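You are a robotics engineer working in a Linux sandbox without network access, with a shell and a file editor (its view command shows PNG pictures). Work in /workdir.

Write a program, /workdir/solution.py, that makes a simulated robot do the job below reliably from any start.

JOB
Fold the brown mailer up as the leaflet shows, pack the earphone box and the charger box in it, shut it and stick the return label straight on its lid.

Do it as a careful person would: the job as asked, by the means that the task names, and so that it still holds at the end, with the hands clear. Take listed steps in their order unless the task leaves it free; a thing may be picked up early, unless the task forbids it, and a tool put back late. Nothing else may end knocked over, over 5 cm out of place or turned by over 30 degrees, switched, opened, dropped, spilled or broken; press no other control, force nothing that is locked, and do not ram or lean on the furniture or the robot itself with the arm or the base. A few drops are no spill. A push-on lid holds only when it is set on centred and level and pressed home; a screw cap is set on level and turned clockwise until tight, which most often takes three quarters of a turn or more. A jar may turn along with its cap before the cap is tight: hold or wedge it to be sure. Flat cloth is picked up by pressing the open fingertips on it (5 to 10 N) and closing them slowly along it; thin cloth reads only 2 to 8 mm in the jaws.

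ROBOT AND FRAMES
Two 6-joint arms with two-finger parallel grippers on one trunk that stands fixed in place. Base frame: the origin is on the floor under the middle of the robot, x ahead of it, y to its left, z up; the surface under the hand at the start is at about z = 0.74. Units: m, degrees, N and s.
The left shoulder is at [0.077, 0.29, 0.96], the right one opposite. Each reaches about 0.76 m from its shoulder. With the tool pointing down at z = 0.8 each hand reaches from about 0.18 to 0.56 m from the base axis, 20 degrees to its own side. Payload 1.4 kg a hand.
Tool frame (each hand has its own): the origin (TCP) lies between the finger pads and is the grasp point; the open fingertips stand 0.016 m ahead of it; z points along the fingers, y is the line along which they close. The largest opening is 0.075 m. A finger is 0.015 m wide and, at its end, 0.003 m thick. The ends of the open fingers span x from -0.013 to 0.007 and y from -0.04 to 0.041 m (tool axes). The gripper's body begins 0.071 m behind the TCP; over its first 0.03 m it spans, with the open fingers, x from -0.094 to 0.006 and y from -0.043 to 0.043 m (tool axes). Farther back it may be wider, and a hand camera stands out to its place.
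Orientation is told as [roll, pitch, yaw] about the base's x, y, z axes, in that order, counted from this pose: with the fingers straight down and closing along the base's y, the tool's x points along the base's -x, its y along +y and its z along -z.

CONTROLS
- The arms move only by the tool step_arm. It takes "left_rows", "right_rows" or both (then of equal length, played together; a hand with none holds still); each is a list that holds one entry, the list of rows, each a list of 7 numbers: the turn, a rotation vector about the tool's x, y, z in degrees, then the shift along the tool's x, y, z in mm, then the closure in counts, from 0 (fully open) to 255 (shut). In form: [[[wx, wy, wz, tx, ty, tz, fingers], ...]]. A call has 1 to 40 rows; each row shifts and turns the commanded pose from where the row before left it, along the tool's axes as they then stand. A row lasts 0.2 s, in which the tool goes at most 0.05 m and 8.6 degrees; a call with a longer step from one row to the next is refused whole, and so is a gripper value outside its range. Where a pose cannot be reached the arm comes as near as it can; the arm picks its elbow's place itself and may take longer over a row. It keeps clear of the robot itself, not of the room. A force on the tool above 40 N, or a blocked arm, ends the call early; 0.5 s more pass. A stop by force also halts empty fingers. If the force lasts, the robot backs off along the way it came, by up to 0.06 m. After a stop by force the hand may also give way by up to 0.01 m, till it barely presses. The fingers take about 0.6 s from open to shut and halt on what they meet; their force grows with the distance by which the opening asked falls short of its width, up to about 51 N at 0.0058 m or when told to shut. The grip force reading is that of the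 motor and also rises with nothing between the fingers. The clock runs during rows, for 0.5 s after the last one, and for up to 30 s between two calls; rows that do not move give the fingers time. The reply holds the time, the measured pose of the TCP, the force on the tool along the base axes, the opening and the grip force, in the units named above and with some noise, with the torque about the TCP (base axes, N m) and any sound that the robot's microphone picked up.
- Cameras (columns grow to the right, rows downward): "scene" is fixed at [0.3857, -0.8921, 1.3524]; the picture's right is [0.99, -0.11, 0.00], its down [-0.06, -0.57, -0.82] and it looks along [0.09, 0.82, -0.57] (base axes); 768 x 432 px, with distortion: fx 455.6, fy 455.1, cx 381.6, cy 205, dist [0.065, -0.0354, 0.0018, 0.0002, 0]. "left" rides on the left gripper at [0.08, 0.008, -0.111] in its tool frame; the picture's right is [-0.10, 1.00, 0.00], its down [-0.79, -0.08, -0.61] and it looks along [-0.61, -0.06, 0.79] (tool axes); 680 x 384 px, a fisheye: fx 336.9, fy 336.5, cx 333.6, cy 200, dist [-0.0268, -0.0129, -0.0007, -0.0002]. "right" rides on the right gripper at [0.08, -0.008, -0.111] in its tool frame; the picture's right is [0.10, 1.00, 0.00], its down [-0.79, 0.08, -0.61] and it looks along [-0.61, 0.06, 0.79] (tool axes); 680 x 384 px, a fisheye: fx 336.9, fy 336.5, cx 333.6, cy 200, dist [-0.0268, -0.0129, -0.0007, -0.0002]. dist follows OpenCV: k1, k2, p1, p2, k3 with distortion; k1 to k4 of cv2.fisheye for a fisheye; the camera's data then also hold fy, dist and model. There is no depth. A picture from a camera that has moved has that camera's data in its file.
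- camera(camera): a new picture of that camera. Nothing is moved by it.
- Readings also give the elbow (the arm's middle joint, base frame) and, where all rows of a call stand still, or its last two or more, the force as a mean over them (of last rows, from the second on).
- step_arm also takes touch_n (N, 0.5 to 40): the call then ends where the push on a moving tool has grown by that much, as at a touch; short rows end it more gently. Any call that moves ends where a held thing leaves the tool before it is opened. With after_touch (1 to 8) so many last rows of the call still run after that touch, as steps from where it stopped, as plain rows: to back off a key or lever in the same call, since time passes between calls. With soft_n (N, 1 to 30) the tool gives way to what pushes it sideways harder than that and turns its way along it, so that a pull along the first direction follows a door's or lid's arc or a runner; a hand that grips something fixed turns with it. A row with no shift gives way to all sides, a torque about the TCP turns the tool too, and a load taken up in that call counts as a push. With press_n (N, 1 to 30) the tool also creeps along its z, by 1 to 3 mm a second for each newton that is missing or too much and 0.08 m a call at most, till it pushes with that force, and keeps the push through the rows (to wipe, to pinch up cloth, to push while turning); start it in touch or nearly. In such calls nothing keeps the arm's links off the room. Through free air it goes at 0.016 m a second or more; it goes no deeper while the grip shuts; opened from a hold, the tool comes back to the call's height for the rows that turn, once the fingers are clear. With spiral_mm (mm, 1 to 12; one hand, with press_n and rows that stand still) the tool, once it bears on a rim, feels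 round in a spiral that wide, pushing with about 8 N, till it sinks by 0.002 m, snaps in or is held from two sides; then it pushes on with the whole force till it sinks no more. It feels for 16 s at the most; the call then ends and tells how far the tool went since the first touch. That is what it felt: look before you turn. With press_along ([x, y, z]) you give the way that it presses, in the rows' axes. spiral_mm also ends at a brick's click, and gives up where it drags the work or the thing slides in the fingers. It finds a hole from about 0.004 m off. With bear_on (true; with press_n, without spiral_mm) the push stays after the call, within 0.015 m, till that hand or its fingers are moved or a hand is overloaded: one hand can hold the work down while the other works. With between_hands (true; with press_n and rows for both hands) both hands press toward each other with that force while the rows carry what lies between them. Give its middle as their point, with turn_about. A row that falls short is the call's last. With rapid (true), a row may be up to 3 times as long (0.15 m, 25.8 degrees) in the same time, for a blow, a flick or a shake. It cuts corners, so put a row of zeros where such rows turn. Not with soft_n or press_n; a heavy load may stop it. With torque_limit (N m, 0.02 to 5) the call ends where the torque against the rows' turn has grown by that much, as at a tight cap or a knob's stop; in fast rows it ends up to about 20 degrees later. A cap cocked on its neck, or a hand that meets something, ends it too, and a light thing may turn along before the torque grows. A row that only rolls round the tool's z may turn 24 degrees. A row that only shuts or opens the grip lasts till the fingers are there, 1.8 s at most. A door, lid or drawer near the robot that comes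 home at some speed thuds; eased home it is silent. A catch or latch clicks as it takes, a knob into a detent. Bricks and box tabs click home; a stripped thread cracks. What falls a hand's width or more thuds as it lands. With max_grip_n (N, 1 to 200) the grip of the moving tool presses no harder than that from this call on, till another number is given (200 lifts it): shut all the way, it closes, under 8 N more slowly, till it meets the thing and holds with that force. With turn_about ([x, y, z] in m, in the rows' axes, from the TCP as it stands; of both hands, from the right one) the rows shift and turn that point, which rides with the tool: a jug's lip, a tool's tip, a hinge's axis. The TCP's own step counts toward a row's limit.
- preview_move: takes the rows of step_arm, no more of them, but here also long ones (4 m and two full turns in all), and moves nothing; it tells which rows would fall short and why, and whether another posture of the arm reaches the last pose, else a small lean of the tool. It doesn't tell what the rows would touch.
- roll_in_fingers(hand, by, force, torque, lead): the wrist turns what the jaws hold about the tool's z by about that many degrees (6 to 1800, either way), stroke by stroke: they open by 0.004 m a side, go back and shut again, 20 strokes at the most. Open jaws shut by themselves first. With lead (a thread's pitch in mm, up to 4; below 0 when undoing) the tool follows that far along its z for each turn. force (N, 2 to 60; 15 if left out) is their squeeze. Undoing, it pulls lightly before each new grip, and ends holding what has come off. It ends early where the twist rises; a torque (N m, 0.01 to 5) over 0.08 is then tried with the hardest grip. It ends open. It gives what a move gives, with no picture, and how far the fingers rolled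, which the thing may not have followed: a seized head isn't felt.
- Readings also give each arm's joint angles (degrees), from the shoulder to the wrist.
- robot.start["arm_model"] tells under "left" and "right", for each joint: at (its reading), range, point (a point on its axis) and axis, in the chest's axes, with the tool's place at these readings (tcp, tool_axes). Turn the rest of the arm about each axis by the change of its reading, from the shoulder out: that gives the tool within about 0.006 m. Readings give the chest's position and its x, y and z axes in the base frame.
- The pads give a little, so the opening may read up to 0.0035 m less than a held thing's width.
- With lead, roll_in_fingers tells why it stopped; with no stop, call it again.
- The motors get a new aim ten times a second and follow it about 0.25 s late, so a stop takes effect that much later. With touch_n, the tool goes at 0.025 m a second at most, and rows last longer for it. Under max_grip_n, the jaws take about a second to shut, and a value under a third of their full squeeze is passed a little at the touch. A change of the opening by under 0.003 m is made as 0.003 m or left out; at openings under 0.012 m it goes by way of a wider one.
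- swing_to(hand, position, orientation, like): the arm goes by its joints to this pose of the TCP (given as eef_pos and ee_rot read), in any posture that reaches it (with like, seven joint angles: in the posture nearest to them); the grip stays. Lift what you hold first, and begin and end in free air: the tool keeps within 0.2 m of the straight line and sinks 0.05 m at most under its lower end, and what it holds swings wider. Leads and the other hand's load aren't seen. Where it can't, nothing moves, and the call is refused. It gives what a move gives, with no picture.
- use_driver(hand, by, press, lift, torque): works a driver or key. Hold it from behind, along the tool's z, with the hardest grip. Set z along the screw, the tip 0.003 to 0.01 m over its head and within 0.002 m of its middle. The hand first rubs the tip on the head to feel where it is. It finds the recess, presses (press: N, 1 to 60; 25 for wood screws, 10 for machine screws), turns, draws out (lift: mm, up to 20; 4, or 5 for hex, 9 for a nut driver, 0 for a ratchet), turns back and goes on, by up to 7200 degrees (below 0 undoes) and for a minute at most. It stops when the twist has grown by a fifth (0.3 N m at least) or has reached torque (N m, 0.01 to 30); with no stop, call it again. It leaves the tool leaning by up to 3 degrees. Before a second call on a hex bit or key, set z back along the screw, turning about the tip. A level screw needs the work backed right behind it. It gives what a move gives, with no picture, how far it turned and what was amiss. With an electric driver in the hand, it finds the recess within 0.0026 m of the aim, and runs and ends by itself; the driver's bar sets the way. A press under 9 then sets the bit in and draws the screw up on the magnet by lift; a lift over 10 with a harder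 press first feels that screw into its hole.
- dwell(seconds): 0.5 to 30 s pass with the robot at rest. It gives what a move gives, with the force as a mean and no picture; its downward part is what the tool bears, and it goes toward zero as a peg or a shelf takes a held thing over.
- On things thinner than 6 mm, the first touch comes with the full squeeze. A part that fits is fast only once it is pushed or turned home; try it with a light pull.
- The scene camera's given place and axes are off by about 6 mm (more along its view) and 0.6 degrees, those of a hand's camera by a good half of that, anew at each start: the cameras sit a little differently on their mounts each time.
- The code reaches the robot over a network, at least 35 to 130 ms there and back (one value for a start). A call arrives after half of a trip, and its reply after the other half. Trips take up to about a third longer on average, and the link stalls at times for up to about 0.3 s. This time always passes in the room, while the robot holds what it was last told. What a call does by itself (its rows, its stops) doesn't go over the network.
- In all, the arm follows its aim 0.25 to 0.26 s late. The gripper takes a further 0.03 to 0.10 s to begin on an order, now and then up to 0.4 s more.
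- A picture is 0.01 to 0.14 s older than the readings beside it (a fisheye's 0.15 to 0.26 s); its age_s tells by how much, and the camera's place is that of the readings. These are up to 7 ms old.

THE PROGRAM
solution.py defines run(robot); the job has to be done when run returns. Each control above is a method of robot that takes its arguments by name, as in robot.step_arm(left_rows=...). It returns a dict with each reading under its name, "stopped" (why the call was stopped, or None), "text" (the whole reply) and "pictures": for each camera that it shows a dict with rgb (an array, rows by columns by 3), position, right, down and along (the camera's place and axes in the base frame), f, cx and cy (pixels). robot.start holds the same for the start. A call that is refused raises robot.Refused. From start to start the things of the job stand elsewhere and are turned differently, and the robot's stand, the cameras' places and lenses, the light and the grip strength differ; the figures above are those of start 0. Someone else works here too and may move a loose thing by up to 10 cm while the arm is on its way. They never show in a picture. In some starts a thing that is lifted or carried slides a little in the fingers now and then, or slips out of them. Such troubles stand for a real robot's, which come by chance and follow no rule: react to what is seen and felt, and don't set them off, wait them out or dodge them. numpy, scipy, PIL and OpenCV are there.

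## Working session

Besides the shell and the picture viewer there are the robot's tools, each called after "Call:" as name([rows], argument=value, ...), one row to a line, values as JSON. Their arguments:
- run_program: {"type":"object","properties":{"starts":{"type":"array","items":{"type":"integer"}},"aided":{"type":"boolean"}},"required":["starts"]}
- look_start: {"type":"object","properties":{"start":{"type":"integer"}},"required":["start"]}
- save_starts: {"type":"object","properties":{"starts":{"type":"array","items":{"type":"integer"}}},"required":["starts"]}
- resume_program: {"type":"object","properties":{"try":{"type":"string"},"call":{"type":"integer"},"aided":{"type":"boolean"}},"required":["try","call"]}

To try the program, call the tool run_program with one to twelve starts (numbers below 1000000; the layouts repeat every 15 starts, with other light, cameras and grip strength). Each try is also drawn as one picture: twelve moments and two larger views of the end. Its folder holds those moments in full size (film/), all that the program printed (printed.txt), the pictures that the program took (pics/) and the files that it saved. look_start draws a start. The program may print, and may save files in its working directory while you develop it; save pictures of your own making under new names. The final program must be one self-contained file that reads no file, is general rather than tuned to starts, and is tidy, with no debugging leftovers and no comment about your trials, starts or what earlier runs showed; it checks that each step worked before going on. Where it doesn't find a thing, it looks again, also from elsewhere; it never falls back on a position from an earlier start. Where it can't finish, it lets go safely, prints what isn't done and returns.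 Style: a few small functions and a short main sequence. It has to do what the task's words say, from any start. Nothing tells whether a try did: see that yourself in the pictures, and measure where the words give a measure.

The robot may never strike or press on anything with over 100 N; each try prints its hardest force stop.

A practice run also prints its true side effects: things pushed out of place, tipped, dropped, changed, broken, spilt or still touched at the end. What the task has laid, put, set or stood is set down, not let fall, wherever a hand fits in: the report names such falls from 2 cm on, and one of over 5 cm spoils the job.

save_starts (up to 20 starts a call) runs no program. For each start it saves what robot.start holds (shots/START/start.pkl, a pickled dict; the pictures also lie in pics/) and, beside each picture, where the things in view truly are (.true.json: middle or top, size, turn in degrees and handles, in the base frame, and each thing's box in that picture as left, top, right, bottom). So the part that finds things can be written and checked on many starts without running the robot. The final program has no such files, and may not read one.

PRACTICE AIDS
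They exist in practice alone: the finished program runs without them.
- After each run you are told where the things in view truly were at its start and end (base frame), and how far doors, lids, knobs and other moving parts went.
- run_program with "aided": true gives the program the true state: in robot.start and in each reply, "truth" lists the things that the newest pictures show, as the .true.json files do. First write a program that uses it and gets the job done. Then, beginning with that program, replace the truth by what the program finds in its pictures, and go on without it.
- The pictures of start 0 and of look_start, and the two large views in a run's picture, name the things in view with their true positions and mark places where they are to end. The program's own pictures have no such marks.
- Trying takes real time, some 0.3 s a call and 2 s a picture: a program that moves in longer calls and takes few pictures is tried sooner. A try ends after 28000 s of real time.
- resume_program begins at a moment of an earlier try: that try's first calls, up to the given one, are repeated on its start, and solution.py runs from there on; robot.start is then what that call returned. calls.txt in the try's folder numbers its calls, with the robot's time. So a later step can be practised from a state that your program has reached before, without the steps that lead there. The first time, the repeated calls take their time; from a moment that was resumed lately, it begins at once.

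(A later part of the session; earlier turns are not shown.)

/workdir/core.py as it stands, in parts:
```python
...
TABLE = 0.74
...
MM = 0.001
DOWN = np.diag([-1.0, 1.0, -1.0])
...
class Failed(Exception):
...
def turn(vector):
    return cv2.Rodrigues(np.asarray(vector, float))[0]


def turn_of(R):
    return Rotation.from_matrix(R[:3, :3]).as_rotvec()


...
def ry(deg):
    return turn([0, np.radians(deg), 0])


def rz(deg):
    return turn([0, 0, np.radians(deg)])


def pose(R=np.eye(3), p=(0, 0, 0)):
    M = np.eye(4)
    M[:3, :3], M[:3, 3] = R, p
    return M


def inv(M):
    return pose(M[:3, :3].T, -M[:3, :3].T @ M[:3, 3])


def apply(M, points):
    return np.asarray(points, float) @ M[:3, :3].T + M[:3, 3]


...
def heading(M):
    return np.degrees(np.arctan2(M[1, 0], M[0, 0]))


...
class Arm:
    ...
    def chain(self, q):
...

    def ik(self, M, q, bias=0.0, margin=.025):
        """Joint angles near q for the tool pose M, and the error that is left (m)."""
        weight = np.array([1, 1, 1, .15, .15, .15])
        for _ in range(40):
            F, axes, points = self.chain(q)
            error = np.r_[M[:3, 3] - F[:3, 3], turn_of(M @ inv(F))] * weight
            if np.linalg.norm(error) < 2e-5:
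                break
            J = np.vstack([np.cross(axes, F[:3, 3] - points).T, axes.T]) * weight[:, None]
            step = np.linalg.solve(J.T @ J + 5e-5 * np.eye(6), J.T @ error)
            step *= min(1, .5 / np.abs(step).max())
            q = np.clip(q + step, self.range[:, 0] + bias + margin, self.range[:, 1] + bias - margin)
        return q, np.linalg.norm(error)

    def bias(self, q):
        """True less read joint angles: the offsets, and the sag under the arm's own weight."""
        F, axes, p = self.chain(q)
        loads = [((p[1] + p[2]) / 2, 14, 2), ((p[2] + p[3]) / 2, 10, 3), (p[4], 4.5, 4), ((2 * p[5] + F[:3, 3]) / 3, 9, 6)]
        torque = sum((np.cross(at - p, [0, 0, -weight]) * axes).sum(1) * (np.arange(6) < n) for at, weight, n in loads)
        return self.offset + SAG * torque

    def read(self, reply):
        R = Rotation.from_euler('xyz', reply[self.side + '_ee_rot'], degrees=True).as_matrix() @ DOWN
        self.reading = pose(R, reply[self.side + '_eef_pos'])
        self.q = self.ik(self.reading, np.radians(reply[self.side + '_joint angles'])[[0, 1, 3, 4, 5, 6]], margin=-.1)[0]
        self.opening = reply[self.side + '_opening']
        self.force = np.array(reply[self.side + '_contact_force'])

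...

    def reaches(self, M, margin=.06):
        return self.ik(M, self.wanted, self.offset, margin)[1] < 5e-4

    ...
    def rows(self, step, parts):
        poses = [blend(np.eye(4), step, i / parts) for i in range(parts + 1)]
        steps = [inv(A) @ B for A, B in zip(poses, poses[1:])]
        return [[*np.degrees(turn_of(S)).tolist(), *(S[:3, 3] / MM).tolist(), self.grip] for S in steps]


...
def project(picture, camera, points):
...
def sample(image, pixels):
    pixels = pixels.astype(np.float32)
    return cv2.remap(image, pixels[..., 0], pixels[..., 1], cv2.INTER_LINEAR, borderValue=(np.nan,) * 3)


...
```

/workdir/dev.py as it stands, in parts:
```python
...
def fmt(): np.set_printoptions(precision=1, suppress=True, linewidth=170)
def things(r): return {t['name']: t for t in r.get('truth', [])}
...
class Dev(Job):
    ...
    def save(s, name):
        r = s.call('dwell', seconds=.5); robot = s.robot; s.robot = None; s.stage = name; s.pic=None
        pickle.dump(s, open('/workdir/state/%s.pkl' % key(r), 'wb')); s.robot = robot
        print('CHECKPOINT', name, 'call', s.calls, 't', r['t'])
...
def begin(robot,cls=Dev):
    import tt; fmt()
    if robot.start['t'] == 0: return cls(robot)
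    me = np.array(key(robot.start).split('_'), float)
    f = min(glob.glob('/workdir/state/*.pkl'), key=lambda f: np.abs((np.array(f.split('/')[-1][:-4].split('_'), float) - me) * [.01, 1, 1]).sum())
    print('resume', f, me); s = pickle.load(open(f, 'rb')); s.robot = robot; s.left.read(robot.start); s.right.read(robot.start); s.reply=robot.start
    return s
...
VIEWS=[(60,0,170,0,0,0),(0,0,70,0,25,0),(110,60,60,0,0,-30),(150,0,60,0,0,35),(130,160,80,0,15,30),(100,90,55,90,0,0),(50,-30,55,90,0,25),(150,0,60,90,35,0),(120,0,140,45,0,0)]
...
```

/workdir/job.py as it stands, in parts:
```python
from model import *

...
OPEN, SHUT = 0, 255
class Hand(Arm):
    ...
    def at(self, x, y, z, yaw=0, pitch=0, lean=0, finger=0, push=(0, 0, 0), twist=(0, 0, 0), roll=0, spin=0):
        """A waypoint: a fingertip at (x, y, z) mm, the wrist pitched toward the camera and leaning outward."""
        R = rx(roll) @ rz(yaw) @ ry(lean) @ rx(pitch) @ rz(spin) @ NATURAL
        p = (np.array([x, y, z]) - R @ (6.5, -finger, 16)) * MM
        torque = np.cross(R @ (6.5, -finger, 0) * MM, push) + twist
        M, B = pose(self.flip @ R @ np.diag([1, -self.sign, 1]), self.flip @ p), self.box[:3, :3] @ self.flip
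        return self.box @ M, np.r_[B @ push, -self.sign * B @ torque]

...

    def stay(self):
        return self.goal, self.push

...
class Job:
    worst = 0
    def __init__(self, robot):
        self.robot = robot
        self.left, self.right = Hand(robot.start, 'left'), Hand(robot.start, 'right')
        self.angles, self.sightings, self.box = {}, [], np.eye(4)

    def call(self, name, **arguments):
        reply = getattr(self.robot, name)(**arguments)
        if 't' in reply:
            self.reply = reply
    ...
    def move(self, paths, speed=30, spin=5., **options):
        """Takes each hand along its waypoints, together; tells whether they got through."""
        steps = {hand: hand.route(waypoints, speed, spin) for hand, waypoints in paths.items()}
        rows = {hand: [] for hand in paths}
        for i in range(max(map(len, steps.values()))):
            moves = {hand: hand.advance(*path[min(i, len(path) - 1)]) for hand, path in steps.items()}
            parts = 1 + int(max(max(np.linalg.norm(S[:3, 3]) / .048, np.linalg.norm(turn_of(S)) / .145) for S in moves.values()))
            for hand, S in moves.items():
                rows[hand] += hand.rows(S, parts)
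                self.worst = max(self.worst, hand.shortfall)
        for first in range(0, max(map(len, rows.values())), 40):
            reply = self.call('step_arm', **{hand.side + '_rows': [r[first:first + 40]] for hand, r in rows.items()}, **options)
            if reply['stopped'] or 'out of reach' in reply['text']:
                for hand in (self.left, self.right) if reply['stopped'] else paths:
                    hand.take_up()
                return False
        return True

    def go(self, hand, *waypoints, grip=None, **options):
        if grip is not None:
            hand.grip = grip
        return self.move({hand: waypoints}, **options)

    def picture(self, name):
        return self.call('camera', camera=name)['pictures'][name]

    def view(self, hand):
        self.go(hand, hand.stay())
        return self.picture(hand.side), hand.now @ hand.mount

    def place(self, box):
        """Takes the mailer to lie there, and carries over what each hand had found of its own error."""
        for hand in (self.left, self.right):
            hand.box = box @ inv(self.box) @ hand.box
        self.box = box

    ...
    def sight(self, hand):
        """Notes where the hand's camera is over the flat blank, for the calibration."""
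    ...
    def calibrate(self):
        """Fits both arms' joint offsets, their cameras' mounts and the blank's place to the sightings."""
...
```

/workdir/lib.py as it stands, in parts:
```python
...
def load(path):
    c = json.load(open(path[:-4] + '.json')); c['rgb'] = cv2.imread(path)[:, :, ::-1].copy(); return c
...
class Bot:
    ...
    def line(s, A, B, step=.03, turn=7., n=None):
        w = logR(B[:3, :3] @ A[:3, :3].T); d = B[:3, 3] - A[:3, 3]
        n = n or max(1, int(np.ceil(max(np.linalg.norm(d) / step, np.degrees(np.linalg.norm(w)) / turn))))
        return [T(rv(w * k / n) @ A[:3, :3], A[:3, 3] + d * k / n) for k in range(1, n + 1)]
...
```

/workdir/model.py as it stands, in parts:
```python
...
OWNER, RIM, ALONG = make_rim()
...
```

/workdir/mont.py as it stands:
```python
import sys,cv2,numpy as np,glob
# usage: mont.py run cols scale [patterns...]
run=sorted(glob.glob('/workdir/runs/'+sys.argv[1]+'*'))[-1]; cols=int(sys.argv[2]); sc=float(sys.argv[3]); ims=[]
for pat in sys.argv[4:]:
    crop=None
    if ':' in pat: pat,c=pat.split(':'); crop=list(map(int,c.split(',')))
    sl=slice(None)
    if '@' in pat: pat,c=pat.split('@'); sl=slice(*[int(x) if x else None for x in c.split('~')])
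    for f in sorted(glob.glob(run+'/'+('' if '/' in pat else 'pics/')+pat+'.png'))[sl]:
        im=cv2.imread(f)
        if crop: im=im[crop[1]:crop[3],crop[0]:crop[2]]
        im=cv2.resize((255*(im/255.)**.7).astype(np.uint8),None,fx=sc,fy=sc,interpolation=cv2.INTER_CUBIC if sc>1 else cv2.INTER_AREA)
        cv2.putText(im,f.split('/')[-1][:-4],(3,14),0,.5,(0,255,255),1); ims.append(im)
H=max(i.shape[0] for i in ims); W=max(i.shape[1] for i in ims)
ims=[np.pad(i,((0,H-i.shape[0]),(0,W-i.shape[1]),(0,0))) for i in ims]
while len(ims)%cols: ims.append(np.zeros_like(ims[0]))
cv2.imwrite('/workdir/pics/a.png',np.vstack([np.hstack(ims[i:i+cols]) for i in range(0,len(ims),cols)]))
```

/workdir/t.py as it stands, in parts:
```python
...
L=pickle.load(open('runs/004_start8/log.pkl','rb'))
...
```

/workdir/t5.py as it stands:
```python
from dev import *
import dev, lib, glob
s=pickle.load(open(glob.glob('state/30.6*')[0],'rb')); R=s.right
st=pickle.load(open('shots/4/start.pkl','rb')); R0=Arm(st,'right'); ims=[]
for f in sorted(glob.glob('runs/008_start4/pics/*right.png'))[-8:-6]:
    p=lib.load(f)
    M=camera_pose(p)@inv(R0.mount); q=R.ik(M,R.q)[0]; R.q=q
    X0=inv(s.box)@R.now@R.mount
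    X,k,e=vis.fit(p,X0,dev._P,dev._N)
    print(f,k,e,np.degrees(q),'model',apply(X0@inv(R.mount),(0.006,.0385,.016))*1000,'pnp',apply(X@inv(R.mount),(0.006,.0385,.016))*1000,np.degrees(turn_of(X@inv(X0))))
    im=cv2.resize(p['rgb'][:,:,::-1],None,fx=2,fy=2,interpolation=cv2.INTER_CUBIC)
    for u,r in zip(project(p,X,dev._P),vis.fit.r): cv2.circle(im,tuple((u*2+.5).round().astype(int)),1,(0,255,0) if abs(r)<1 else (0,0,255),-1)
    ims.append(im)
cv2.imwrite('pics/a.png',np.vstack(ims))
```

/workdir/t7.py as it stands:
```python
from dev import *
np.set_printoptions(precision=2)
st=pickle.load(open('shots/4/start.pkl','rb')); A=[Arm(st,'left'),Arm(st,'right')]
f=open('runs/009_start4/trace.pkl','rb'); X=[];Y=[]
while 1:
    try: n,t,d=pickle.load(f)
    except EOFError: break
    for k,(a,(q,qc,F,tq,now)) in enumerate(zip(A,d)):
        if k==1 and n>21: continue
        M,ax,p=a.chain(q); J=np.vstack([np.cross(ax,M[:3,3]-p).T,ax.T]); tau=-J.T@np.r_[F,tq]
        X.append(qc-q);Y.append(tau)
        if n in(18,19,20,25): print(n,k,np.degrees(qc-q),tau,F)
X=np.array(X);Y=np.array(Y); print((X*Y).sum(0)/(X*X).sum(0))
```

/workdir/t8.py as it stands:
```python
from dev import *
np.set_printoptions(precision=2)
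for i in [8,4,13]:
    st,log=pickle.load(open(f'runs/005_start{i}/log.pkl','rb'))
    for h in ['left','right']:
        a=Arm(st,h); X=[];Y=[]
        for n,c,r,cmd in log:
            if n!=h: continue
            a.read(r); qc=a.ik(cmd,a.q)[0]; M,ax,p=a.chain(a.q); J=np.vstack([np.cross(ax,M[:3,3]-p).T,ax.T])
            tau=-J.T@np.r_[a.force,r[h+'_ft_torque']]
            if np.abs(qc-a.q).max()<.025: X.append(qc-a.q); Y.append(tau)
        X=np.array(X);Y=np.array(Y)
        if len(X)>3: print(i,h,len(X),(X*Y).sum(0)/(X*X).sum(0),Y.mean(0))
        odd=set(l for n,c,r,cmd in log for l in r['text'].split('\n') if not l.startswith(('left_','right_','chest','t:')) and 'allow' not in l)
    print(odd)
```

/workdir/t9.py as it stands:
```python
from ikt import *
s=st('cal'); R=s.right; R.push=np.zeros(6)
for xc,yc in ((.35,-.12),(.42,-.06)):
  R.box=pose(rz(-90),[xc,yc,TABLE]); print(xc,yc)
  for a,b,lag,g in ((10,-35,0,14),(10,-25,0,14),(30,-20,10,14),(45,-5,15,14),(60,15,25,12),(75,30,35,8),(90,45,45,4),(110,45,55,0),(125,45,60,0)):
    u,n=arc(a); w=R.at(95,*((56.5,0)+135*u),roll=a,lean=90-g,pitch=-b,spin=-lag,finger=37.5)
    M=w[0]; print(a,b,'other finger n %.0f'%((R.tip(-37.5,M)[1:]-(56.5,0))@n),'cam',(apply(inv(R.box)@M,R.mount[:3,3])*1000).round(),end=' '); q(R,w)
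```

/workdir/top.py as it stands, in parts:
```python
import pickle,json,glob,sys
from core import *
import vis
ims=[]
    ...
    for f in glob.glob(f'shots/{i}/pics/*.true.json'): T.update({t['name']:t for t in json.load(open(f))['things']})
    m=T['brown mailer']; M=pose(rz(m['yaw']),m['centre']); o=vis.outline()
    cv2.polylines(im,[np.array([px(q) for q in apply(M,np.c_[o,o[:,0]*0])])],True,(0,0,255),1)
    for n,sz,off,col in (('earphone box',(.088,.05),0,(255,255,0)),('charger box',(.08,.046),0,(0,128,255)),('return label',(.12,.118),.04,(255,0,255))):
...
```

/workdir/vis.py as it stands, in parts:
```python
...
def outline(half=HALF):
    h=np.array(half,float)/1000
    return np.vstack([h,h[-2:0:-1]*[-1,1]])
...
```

View /workdir/pics/leaf12.png

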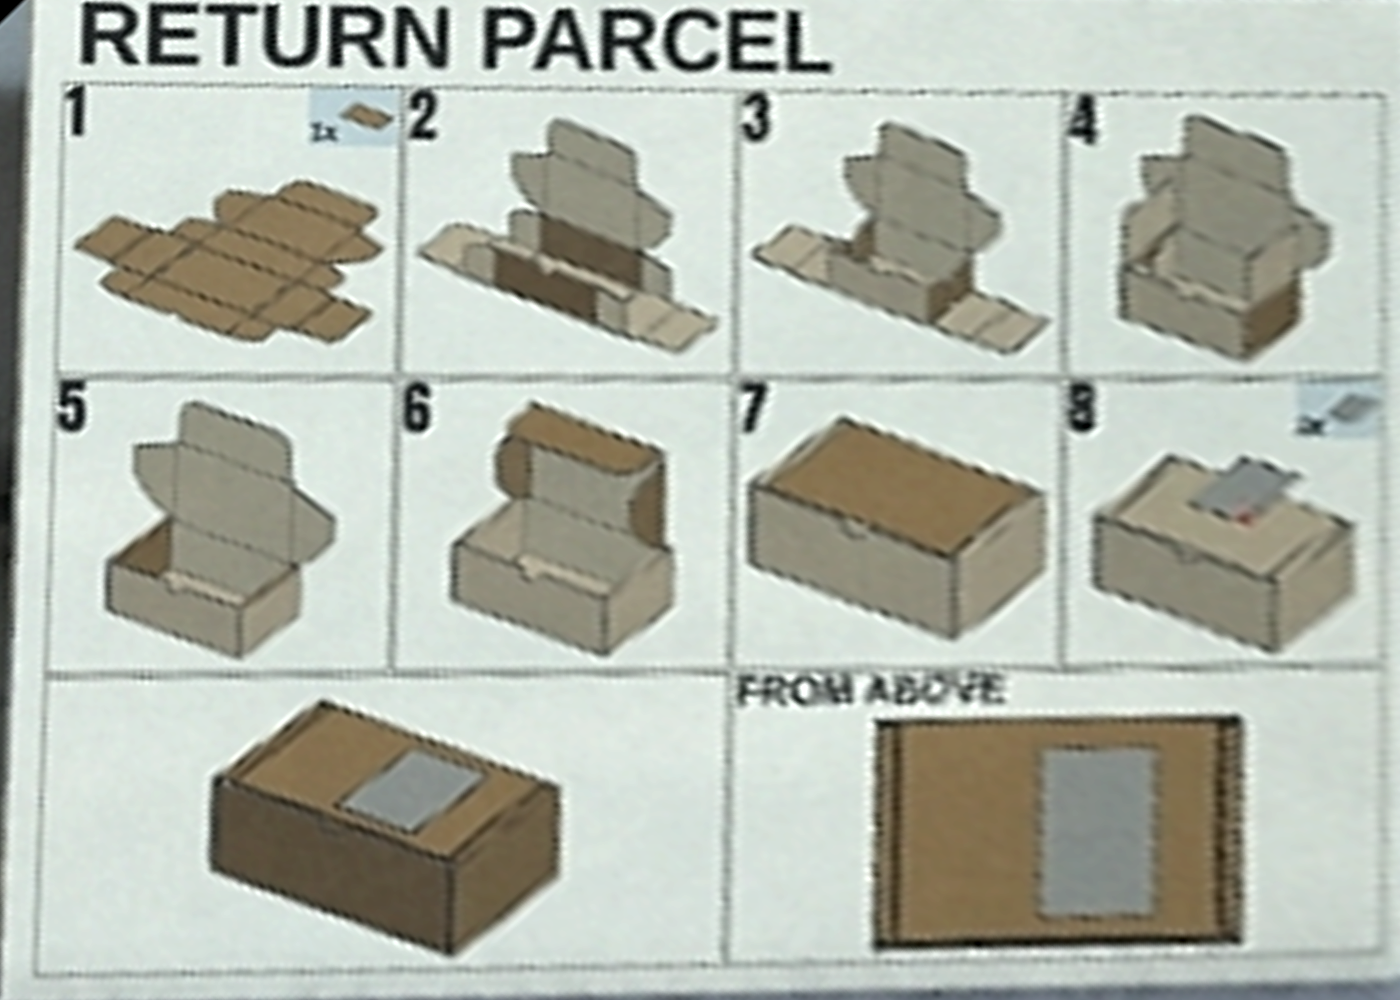

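View /workdir/runs/030_start8/film.png

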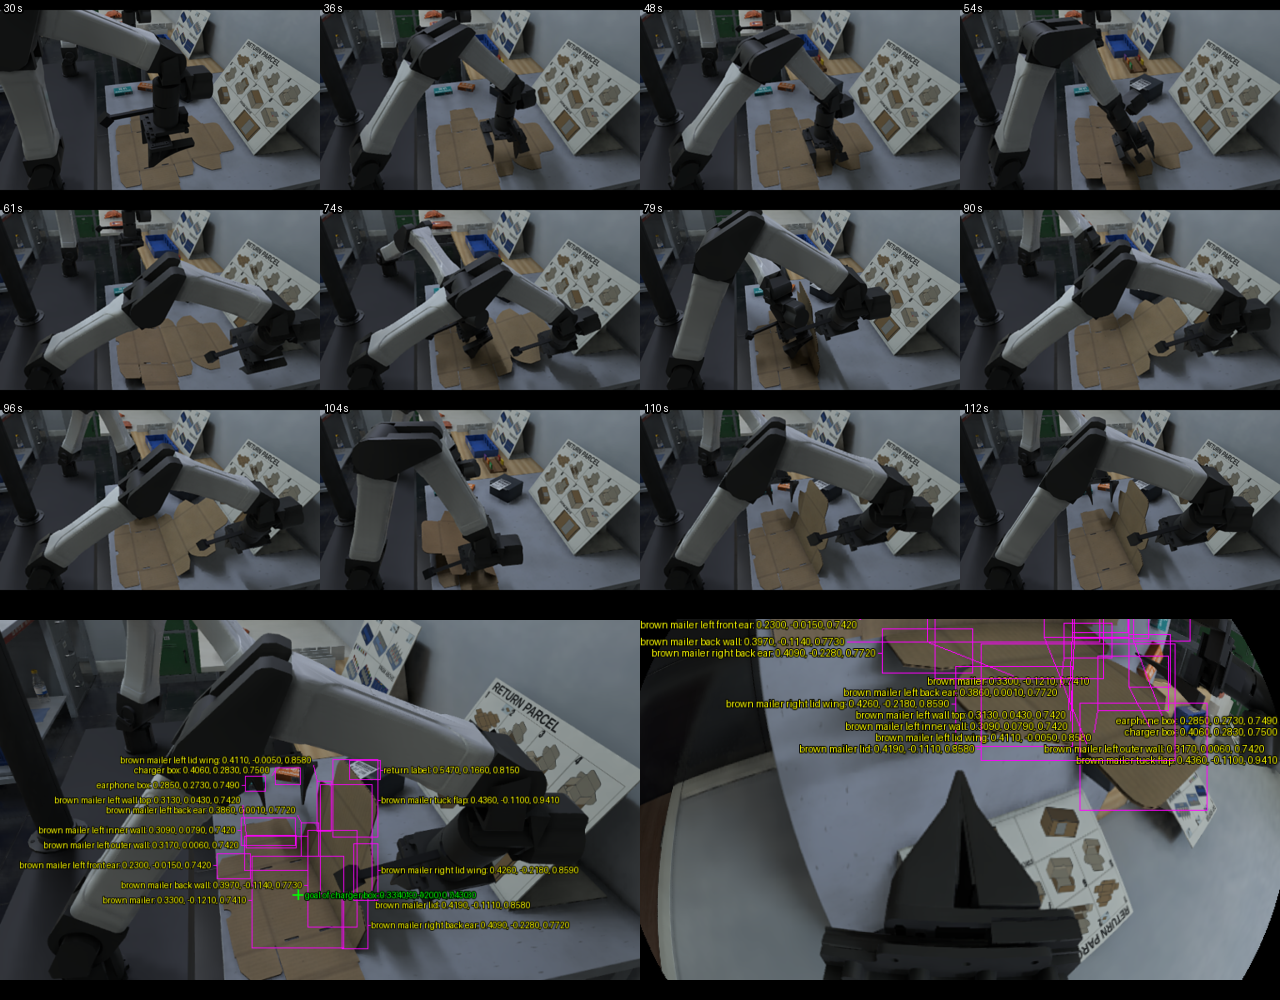

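```bash
cd /workdir && mkdir -p old && mv cal.pkl cal1.py cal2.py cal3.py geo.py lib.py t.py t2.py t3.py t4.py t5.py t6.py t7.py t8.py t9.py old/ && python3 - <<'E'
import re
s=open('core.py').read()
a=s.index('    def ik(self'); b=s.index('    def bias(self')
s=s[:a]+'''    def ik(self, M, q, bias=0.0, margin=.025):
        """Joint angles near q for the tool pose M, and the error that is left (m); the place counts before the turn."""
        weight = np.array([1, 1, 1, .05, .05, .05])
        low, high = self.range[:, 0] + bias + margin, self.range[:, 1] + bias - margin
        q = np.clip(q, low, high)
        for _ in range(40):
            F, axes, points = self.chain(q)
            error = np.r_[M[:3, 3] - F[:3, 3], turn_of(M @ inv(F))] * weight
            J = np.vstack([np.cross(axes, F[:3, 3] - points).T, axes.T]) * weight[:, None]
            for _ in range(2):
                step = np.linalg.solve(J.T @ J + (1e-6 + error @ error) * np.eye(6), J.T @ error)
                J[:, (q <= low) & (step < 0) | (q >= high) & (step > 0)] = 0
            if np.abs(step).max() < 5e-5:
                break
            q = np.clip(q + step * min(1, .5 / np.abs(step).max()), low, high)
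        return q, np.linalg.norm(error)

'''+s[b:]
open('core.py','w').write(s)
E
cat > t1.py <<'E'
import pickle
from dev import *
fmt()
class Rb: start=pickle.load(open('shots/8/start.pkl','rb'))
s=Job(Rb); L,R=s.left,s.right
print(np.degrees(R.range).T, np.degrees(L.range).T)
for xc,yc in ((.346,-.119),(.425,-.13)):
  s.place(pose(rz(-90),(xc,yc,TABLE)))
  for h in (L,R):
    for v in [(60,-20,150,-25,20,0),(0,0,70,-25,25,0),(110,40,60,0,10,-30),(150,0,60,0,0,35),(130,130,80,0,25,30),(100,60,55,90,0,0),(50,-30,55,90,20,25),(150,0,60,90,35,0),(120,0,120,45,10,0),(250,-30,130,0,10,0)]:
        t=time.time(); q,e=h.ik(h.at(*v)[0],h.q); print(h.side,v,np.degrees(q),'%.1f'%(e*1000),'%.0fms'%((time.time()-t)*1000))
E
python3 t1.py
```

```text
[[-148.  -88.    2.  -88.    2. -118.]
 [ 173.  118.  175.   88.  178.  118.]] [[-148.  -88.    2.  -88.    2. -118.]
 [ 173.  118.  175.   88.  178.  118.]]
left (60, -20, 150, -25, 20, 0) [ 55.3  39.4  66.9  70.2 109.7  79.7] 0.0 4ms
left (0, 0, 70, -25, 25, 0) [ 59.2  60.   48.7  68.6 114.9  83.6] 0.0 5ms
left (110, 40, 60, 0, 10, -30) [ 49.7  72.2  31.   86.6 116.9  48.4] 5.8 5ms
left (150, 0, 60, 0, 0, 35) [ 26.1  32.2 111.9  18.8  59.   30.8] 0.0 3ms
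left (130, 130, 80, 0, 25, 30) [ 27.   35.6 100.1   7.7  77.8  37.8] 0.0 3ms
left (100, 60, 55, 90, 0, 0) [ 46.9  63.2  46.9  69.9  90.  -43.1] 0.0 4ms
left (50, -30, 55, 90, 20, 25) [ 46.5  58.4  58.8  64.5  58.4 -39.5] 0.0 4ms
left (150, 0, 60, 90, 35, 0) [ 35.7  23.6 118.2  16.   62.3 -48.7] 0.0 3ms
left (120, 0, 120, 45, 10, 0) [46.2 35.3 80.8 53.9 90.2  1.2] 0.0 3ms
left (250, -30, 130, 0, 10, 0) [ 31.7  11.9 112.   47.6  95.2  31.3] 0.0 2ms
right (60, -20, 150, -25, 20, 0) [ 26.7   1.1 119.5  46.7 105.6  50. ] 0.0 3ms
right (0, 0, 70, -25, 25, 0) [ 37.   17.4 120.9  29.4 111.9  59.6] 0.0 3ms
right (110, 40, 60, 0, 10, -30) [ 25.6  35.9 100.8  47.1 121.3  24. ] 0.0 3ms
right (150, 0, 60, 0, 0, 35) [-12.4  32.3 111.   45.2  55.9 -15. ] 0.0 4ms
right (130, 130, 80, 0, 25, 30) [ -6.3  28.9 109.3  16.5  60.2   7.3] 0.0 4ms
right (100, 60, 55, 90, 0, 0) [ 20.8  31.2 104.8  44.   90.  -69.2] 0.0 4ms
right (50, -30, 55, 90, 20, 25) [ 19.   34.2 103.7  59.3  63.1 -70.6] 0.0 4ms
right (150, 0, 60, 90, 35, 0) [ -6.5  17.3 125.8  41.4  55.3 -97.9] 0.0 5ms
right (120, 0, 120, 45, 10, 0) [ 13.8   9.7 117.1  44.6  84.8 -30.8] 0.0 3ms
right (250, -30, 130, 0, 10, 0) [-14.1   3.3 121.9  45.1  87.6 -13.9] 0.0 3ms
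left (60, -20, 150, -25, 20, 0) [ 48.6  60.4  29.1  84.6 109.2  72.6] 0.0 4ms
left (0, 0, 70, -25, 25, 0) [ 52.8  75.3  19.3  74.5 114.3  75.2] 6.4 16ms
left (110, 40, 60, 0, 10, -30) [ 44.9  80.   13.8  80.2 118.8  38.1] 16.3 5ms
left (150, 0, 60, 0, 0, 35) [22.9 46.3 86.3 32.2 58.1 27.3] 0.0 3ms
left (130, 130, 80, 0, 25, 30) [24.  51.4 71.7 20.9 76.  35.4] 0.0 3ms
left (100, 60, 55, 90, 0, 0) [ 41.9  79.9  13.3  77.3  90.1 -49.4] 8.6 16ms
left (50, -30, 55, 90, 20, 25) [ 41.2  78.3  18.8  80.8  58.7 -42.8] 6.6 15ms
left (150, 0, 60, 90, 35, 0) [ 30.7  37.1  95.7  27.5  60.5 -54. ] 0.0 3ms
left (120, 0, 120, 45, 10, 0) [40.5 53.4 49.5 67.2 89.2 -4.4] 0.0 3ms
left (250, -30, 130, 0, 10, 0) [27.  27.2 91.1 52.8 94.5 26.7] 0.0 2ms
right (60, -20, 150, -25, 20, 0) [ 19.3  15.1 103.5  46.8 103.8  42.5] 0.0 3ms
right (0, 0, 70, -25, 25, 0) [ 28.5  28.1 105.3  31.1 109.9  50.8] 0.0 3ms
right (110, 40, 60, 0, 10, -30) [ 20.   48.6  77.8  53.9 121.5  17.4] 0.0 3ms
right (150, 0, 60, 0, 0, 35) [-11.5  46.6  85.3  56.1  55.8 -14. ] 0.0 4ms
right (130, 130, 80, 0, 25, 30) [-6.6 44.2 83.1 27.6 60.1  7. ] 0.0 3ms
right (100, 60, 55, 90, 0, 0) [ 15.8  45.3  80.4  54.3  90.  -74.2] 0.0 4ms
right (50, -30, 55, 90, 20, 25) [ 14.2  49.1  77.2  73.1  64.6 -75.8] 0.0 4ms
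right (150, 0, 60, 90, 35, 0) [ -6.8  31.8 103.7  49.3  55.3 -98.3] 0.0 5ms
right (120, 0, 120, 45, 10, 0) [  9.4  25.2  96.4  50.2  84.2 -35.2] 0.0 3ms
right (250, -30, 130, 0, 10, 0) [-12.8  19.8 101.8  48.7  87.8 -12.6] 0.0 3ms
```

```bash
cd /workdir && python3 top.py && python3 - <<'E'
import json,glob
for i in range(15):
    T={}
    for f in glob.glob(f'shots/{i}/pics/*.true.json'): T.update({t['name']:t for t in json.load(open(f))['things']})
    print(i,' '.join('%s(%.2f,%.2f,%d)'%(n[:5],*T[n]['centre'][:2],T[n]['yaw']) for n in T if 'mailer ' not in n))
E
```

```text
Traceback (most recent call last):
  File "/workdir/top.py", line 3, in <module>
    import vis
  File "/workdir/vis.py", line 1, in <module>
    from lib import *
ModuleNotFoundError: No module named 'lib'
```

View /workdir/pics/a.png

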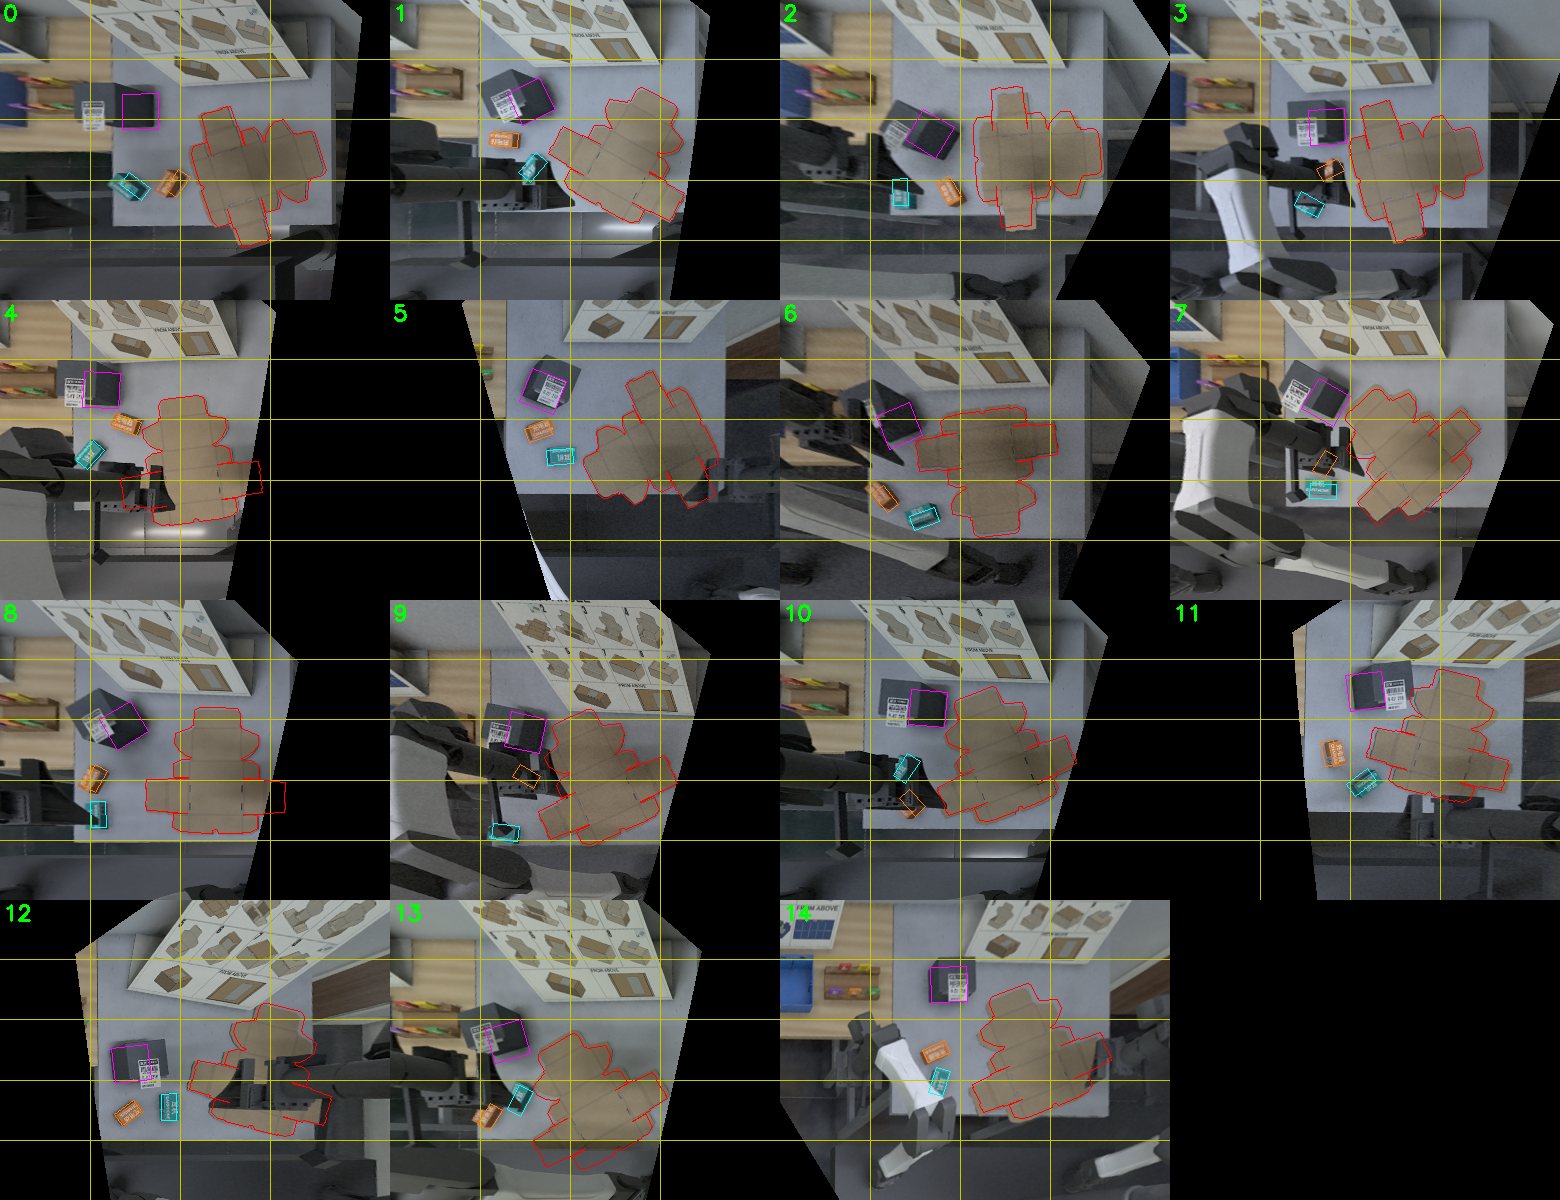

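```bash
cd /workdir && mv vis.py old/ && python3 - <<'E'
s=open('top.py').read()
s=s.replace('from core import *\nimport vis','from model import *').replace("; o=vis.outline()","").replace("cv2.polylines(im,[np.array([px(q) for q in apply(M,np.c_[o,o[:,0]*0])])],True,(0,0,255),1)","[cv2.circle(im,px(q),0,(0,0,255),-1) for q in apply(M,RIM)]")
open('top.py','w').write(s)
s=open('job.py').read()
s=s.replace('''    def reaches''','''    def reaches''')
s=s.replace('''    def stay(self):''','''    def home(self):
        return pose(ry(-10) @ DOWN, (.31, .33 * self.sign, .97)), np.zeros(6)

    def stay(self):''')
s=s.replace('''        for first in range(0, max(map(len, rows.values())), 40):''','''        if self.worst > .03:
            raise Failed('a place is out of reach')
        for first in range(0, max(map(len, rows.values())), 40):''')
s=s.replace('''        rows = {hand: [] for hand in paths}
''','''        rows, self.worst = {hand: [] for hand in paths}, 0
''').replace('    worst = 0\n','')
open('job.py','w').write(s)
s=open('core.py').read()
s=s.replace("[1] < 5e-4","[1] < 2e-4")
open('core.py','w').write(s)
s=open('dev.py').read()
a=s.index('VIEWS=')
s=s[:a]+'''VIEWS=[(70,-20,140,0,20,10),(10,-10,70,-20,25,0),(130,20,60,0,15,-20),(150,0,60,0,0,35),(130,130,80,0,25,30),(110,60,55,90,0,0),(50,-30,55,90,20,25),(150,0,60,90,35,0),(90,40,130,90,60,0),(120,0,120,45,10,0)]
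def survey(s,views=VIEWS):
    L,R=s.left,s.right
    for h,o in ((R,L),(L,R)):
        s.go(o,o.home(),speed=45,spin=8)
        for i,v in enumerate(views):
            if not h.reaches(h.at(*v)[0]): print('-',end=' '); continue
            s.go(h,h.at(*v),speed=45,spin=8); n=s.sight(h); print(n,end=' ')
            if i==0: s.calibrate()
    r=s.calibrate(); print('res',np.abs(r).max(0),s.box[:2,3]*1000,heading(s.box))
    for h in (L,R): print(np.degrees(h.offset),np.median(h.shifts,0)*1000,np.std(h.shifts,0)*1000)
def aided_setup(s):
    m = things(s.robot.start)['brown mailer']; s.place(pose(rz(m['yaw']), [*m['centre'][:2], TABLE])); survey(s)
'''
open('dev.py','w').write(s)
E
cat > solution.py <<'E'
import sys; sys.path.insert(0,'/workdir')
from dev import *
from ops import *
def run(robot):
    s=begin(robot); aided_setup(s); s.save('cal')
    L,R=s.left,s.right
    s.go(L,L.at(130,0,120,90,55),speed=45,spin=8)
    for yaw,g in ((0,OPEN),(-90,OPEN),(-90,SHUT)):
        s.go(R,R.at(20,0,60,yaw),grip=g,speed=45,spin=8); p,C=s.view(L); s.picture('scene')
        pickle.dump((p,inv(R.now)@C,R.opening),open('grip_%d_%d.pkl'%(yaw,g),'wb'))
E
```

```text
(no output)
```

Call:
run_program(starts=[8], aided=true)

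```text
start 8: the program ran to its end; ended at 76 s after 76 calls; force stops 0; side effects: none; picture: runs/032_start8/film.png
truly, at the start (base frame, m): brown mailer middle [0.346, -0.119, 0.741], turned -91.0 degrees; earphone box middle [0.285, 0.273, 0.749], turned 2.0 degrees; brown mailer inside top [0.35, -0.119, 0.743], turned -91.0 degrees; charger box middle [0.406, 0.283, 0.75], turned -30.0 degrees; return label middle [0.547, 0.166, 0.815], turned -59.0 degrees; brown mailer left inner wall middle [0.348, 0.081, 0.741], turned to 0.0 degrees (shut 90.0, open 0.0); brown mailer front wall middle [0.256, -0.118, 0.741], turned to 0.0 degrees (shut 90.0, open 0.0); brown mailer left wall top middle [0.348, 0.045, 0.741], turned to 0.0 degrees (shut 90.0, open 0.0); brown mailer left front ear middle [0.259, -0.003, 0.741], turned to -0.0 degrees (shut 90.0, open 0.0); brown mailer left outer wall middle [0.347, 0.008, 0.741], turned to -0.0 degrees (shut 90.0, open 0.0); brown mailer right front ear middle [0.257, -0.233, 0.741], turned to -0.0 degrees (shut 90.0, open 0.0); label feeder middle [0.582, 0.187, 0.777], turned -59.0 degrees; brown mailer right outer wall middle [0.345, -0.246, 0.741], turned to -0.0 degrees (shut 90.0, open 0.0); brown mailer back wall middle [0.436, -0.12, 0.741], turned to -0.0 degrees (shut 90.0, open 0.0); brown mailer left back ear middle [0.436, -0.005, 0.741], turned to 0.0 degrees (shut 90.0, open 0.0); brown mailer right wall top middle [0.345, -0.283, 0.741], turned to 0.0 degrees (shut 90.0, open 0.0)
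truly, at the end (base frame, m): brown mailer middle [0.346, -0.119, 0.741], turned -91.0 degrees; earphone box middle [0.285, 0.273, 0.749], turned 2.0 degrees; brown mailer inside top [0.35, -0.119, 0.743], turned -91.0 degrees; charger box middle [0.406, 0.283, 0.75], turned -30.0 degrees; return label middle [0.547, 0.166, 0.815], turned -59.0 degrees; brown mailer front wall middle [0.256, -0.118, 0.741], turned to 0.0 degrees (shut 90.0, open 0.0); brown mailer back wall middle [0.436, -0.12, 0.741], turned to -0.0 degrees (shut 90.0, open 0.0); brown mailer right outer wall middle [0.345, -0.246, 0.741], turned to -0.0 degrees (shut 90.0, open 0.0); brown mailer left outer wall middle [0.347, 0.008, 0.741], turned to -0.0 degrees (shut 90.0, open 0.0); brown mailer left wall top middle [0.348, 0.045, 0.741], turned to 0.0 degrees (shut 90.0, open 0.0); brown mailer right front ear middle [0.257, -0.233, 0.741], turned to -0.0 degrees (shut 90.0, open 0.0); brown mailer left inner wall middle [0.348, 0.081, 0.741], turned to 0.0 degrees (shut 90.0, open 0.0); brown mailer right back ear middle [0.434, -0.235, 0.741], turned to 0.0 degrees (shut 90.0, open 0.0); brown mailer right wall top middle [0.345, -0.283, 0.741], turned to 0.0 degrees (shut 90.0, open 0.0); brown mailer left front ear middle [0.259, -0.003, 0.741], turned to -0.0 degrees (shut 90.0, open 0.0); brown mailer left back ear middle [0.436, -0.005, 0.741], turned to 0.0 degrees (shut 90.0, open 0.0)
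truly, parts that move: brown mailer left inner wall turns from 90 (shut) to 0 (open) degrees: 0 at the start, 0 to 0 on the way, 0 at the end; brown mailer front wall turns from 90 (shut) to 0 (open) degrees: 0 at the start, 0 to 0 on the way, 0 at the end; brown mailer left wall top turns from 90 (shut) to 0 (open) degrees: 0 at the start, 0 to 0 on the way, 0 at the end; brown mailer left front ear turns from 90 (shut) to 0 (open) degrees: -0 at the start, -0 to -0 on the way, -0 at the end; brown mailer left outer wall turns from 90 (shut) to 0 (open) degrees: -0 at the start, -0 to -0 on the way, -0 at the end; brown mailer right front ear turns from 90 (shut) to 0 (open) degrees: -0 at the start, -0 to -0 on the way, -0 at the end; brown mailer right outer wall turns from 90 (shut) to 0 (open) degrees: -0 at the start, -0 to -0 on the way, -0 at the end; brown mailer back wall turns from 90 (shut) to 0 (open) degrees: -0 at the start, -0 to -0 on the way, -0 at the end
260 235 181 236 166 169 165 297 228 234 249 235 167 225 149 171 159 288 215 220 res [2.4 2.2 1.7 1.6 2.7 1.7] [ 354.2 -115.8] -90.08145049612145
[-0.6 -0.4 -0.7 -1.7  0.1 -1.6] [-1.  -1.3 -2.8] [0.2 0.1 0.3]
[-0.5 -1.  -0.2 -3.1 -2.5 -2.4] [ 5.1 -2.8 -6.4] [10.3  2.8 13.7]
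CHECKPOINT cal call 63 t 64.7
```

```bash
cd /workdir && cat > t1.py <<'E'
import pickle
from model import *
ims=[]
for f,plane in (('0_0',1),('-90_0',0),('-90_255',0)):
    p,C,op=pickle.load(open('runs/032_start8/grip_%s.pkl'%f,'rb')); print(C[:3,3])
    S=2.2; a=np.arange(-130,110,1/S); z=np.arange(-230,40,1/S)
    A,Z=np.meshgrid(a,z)
    P=np.stack([A,np.full_like(A,np.sign(C[1,3])*40),Z],-1) if plane else np.stack([np.full_like(A,0),A,Z],-1)
    uv=project(p,C,P.reshape(-1,3)*MM).reshape(*A.shape,2)
    im=np.nan_to_num(sample(p['rgb'].astype(np.float32),uv)); im=(255*(im/255)**.5).astype(np.uint8)[...,::-1].copy()
    for v in range(-100,101,50): cv2.line(im,(int((v+130)*S),0),(int((v+130)*S),999),(0,255,255),1)
    for v in (-200,-150,-101,-71,0,16): cv2.line(im,(0,int((v+230)*S)),(999,int((v+230)*S)),(0,255,255),1)
    ims.append(im)
cv2.imwrite('pics/b.png',np.hstack(ims))
E
python3 t1.py; python3 mont.py 032 3 0.75 '*@-6~'
```

```text
[-0.00153691  0.29809064 -0.05716444]
[ 0.30461265  0.00799893 -0.0565099 ]
[ 0.30464632  0.00747716 -0.05684288]
```

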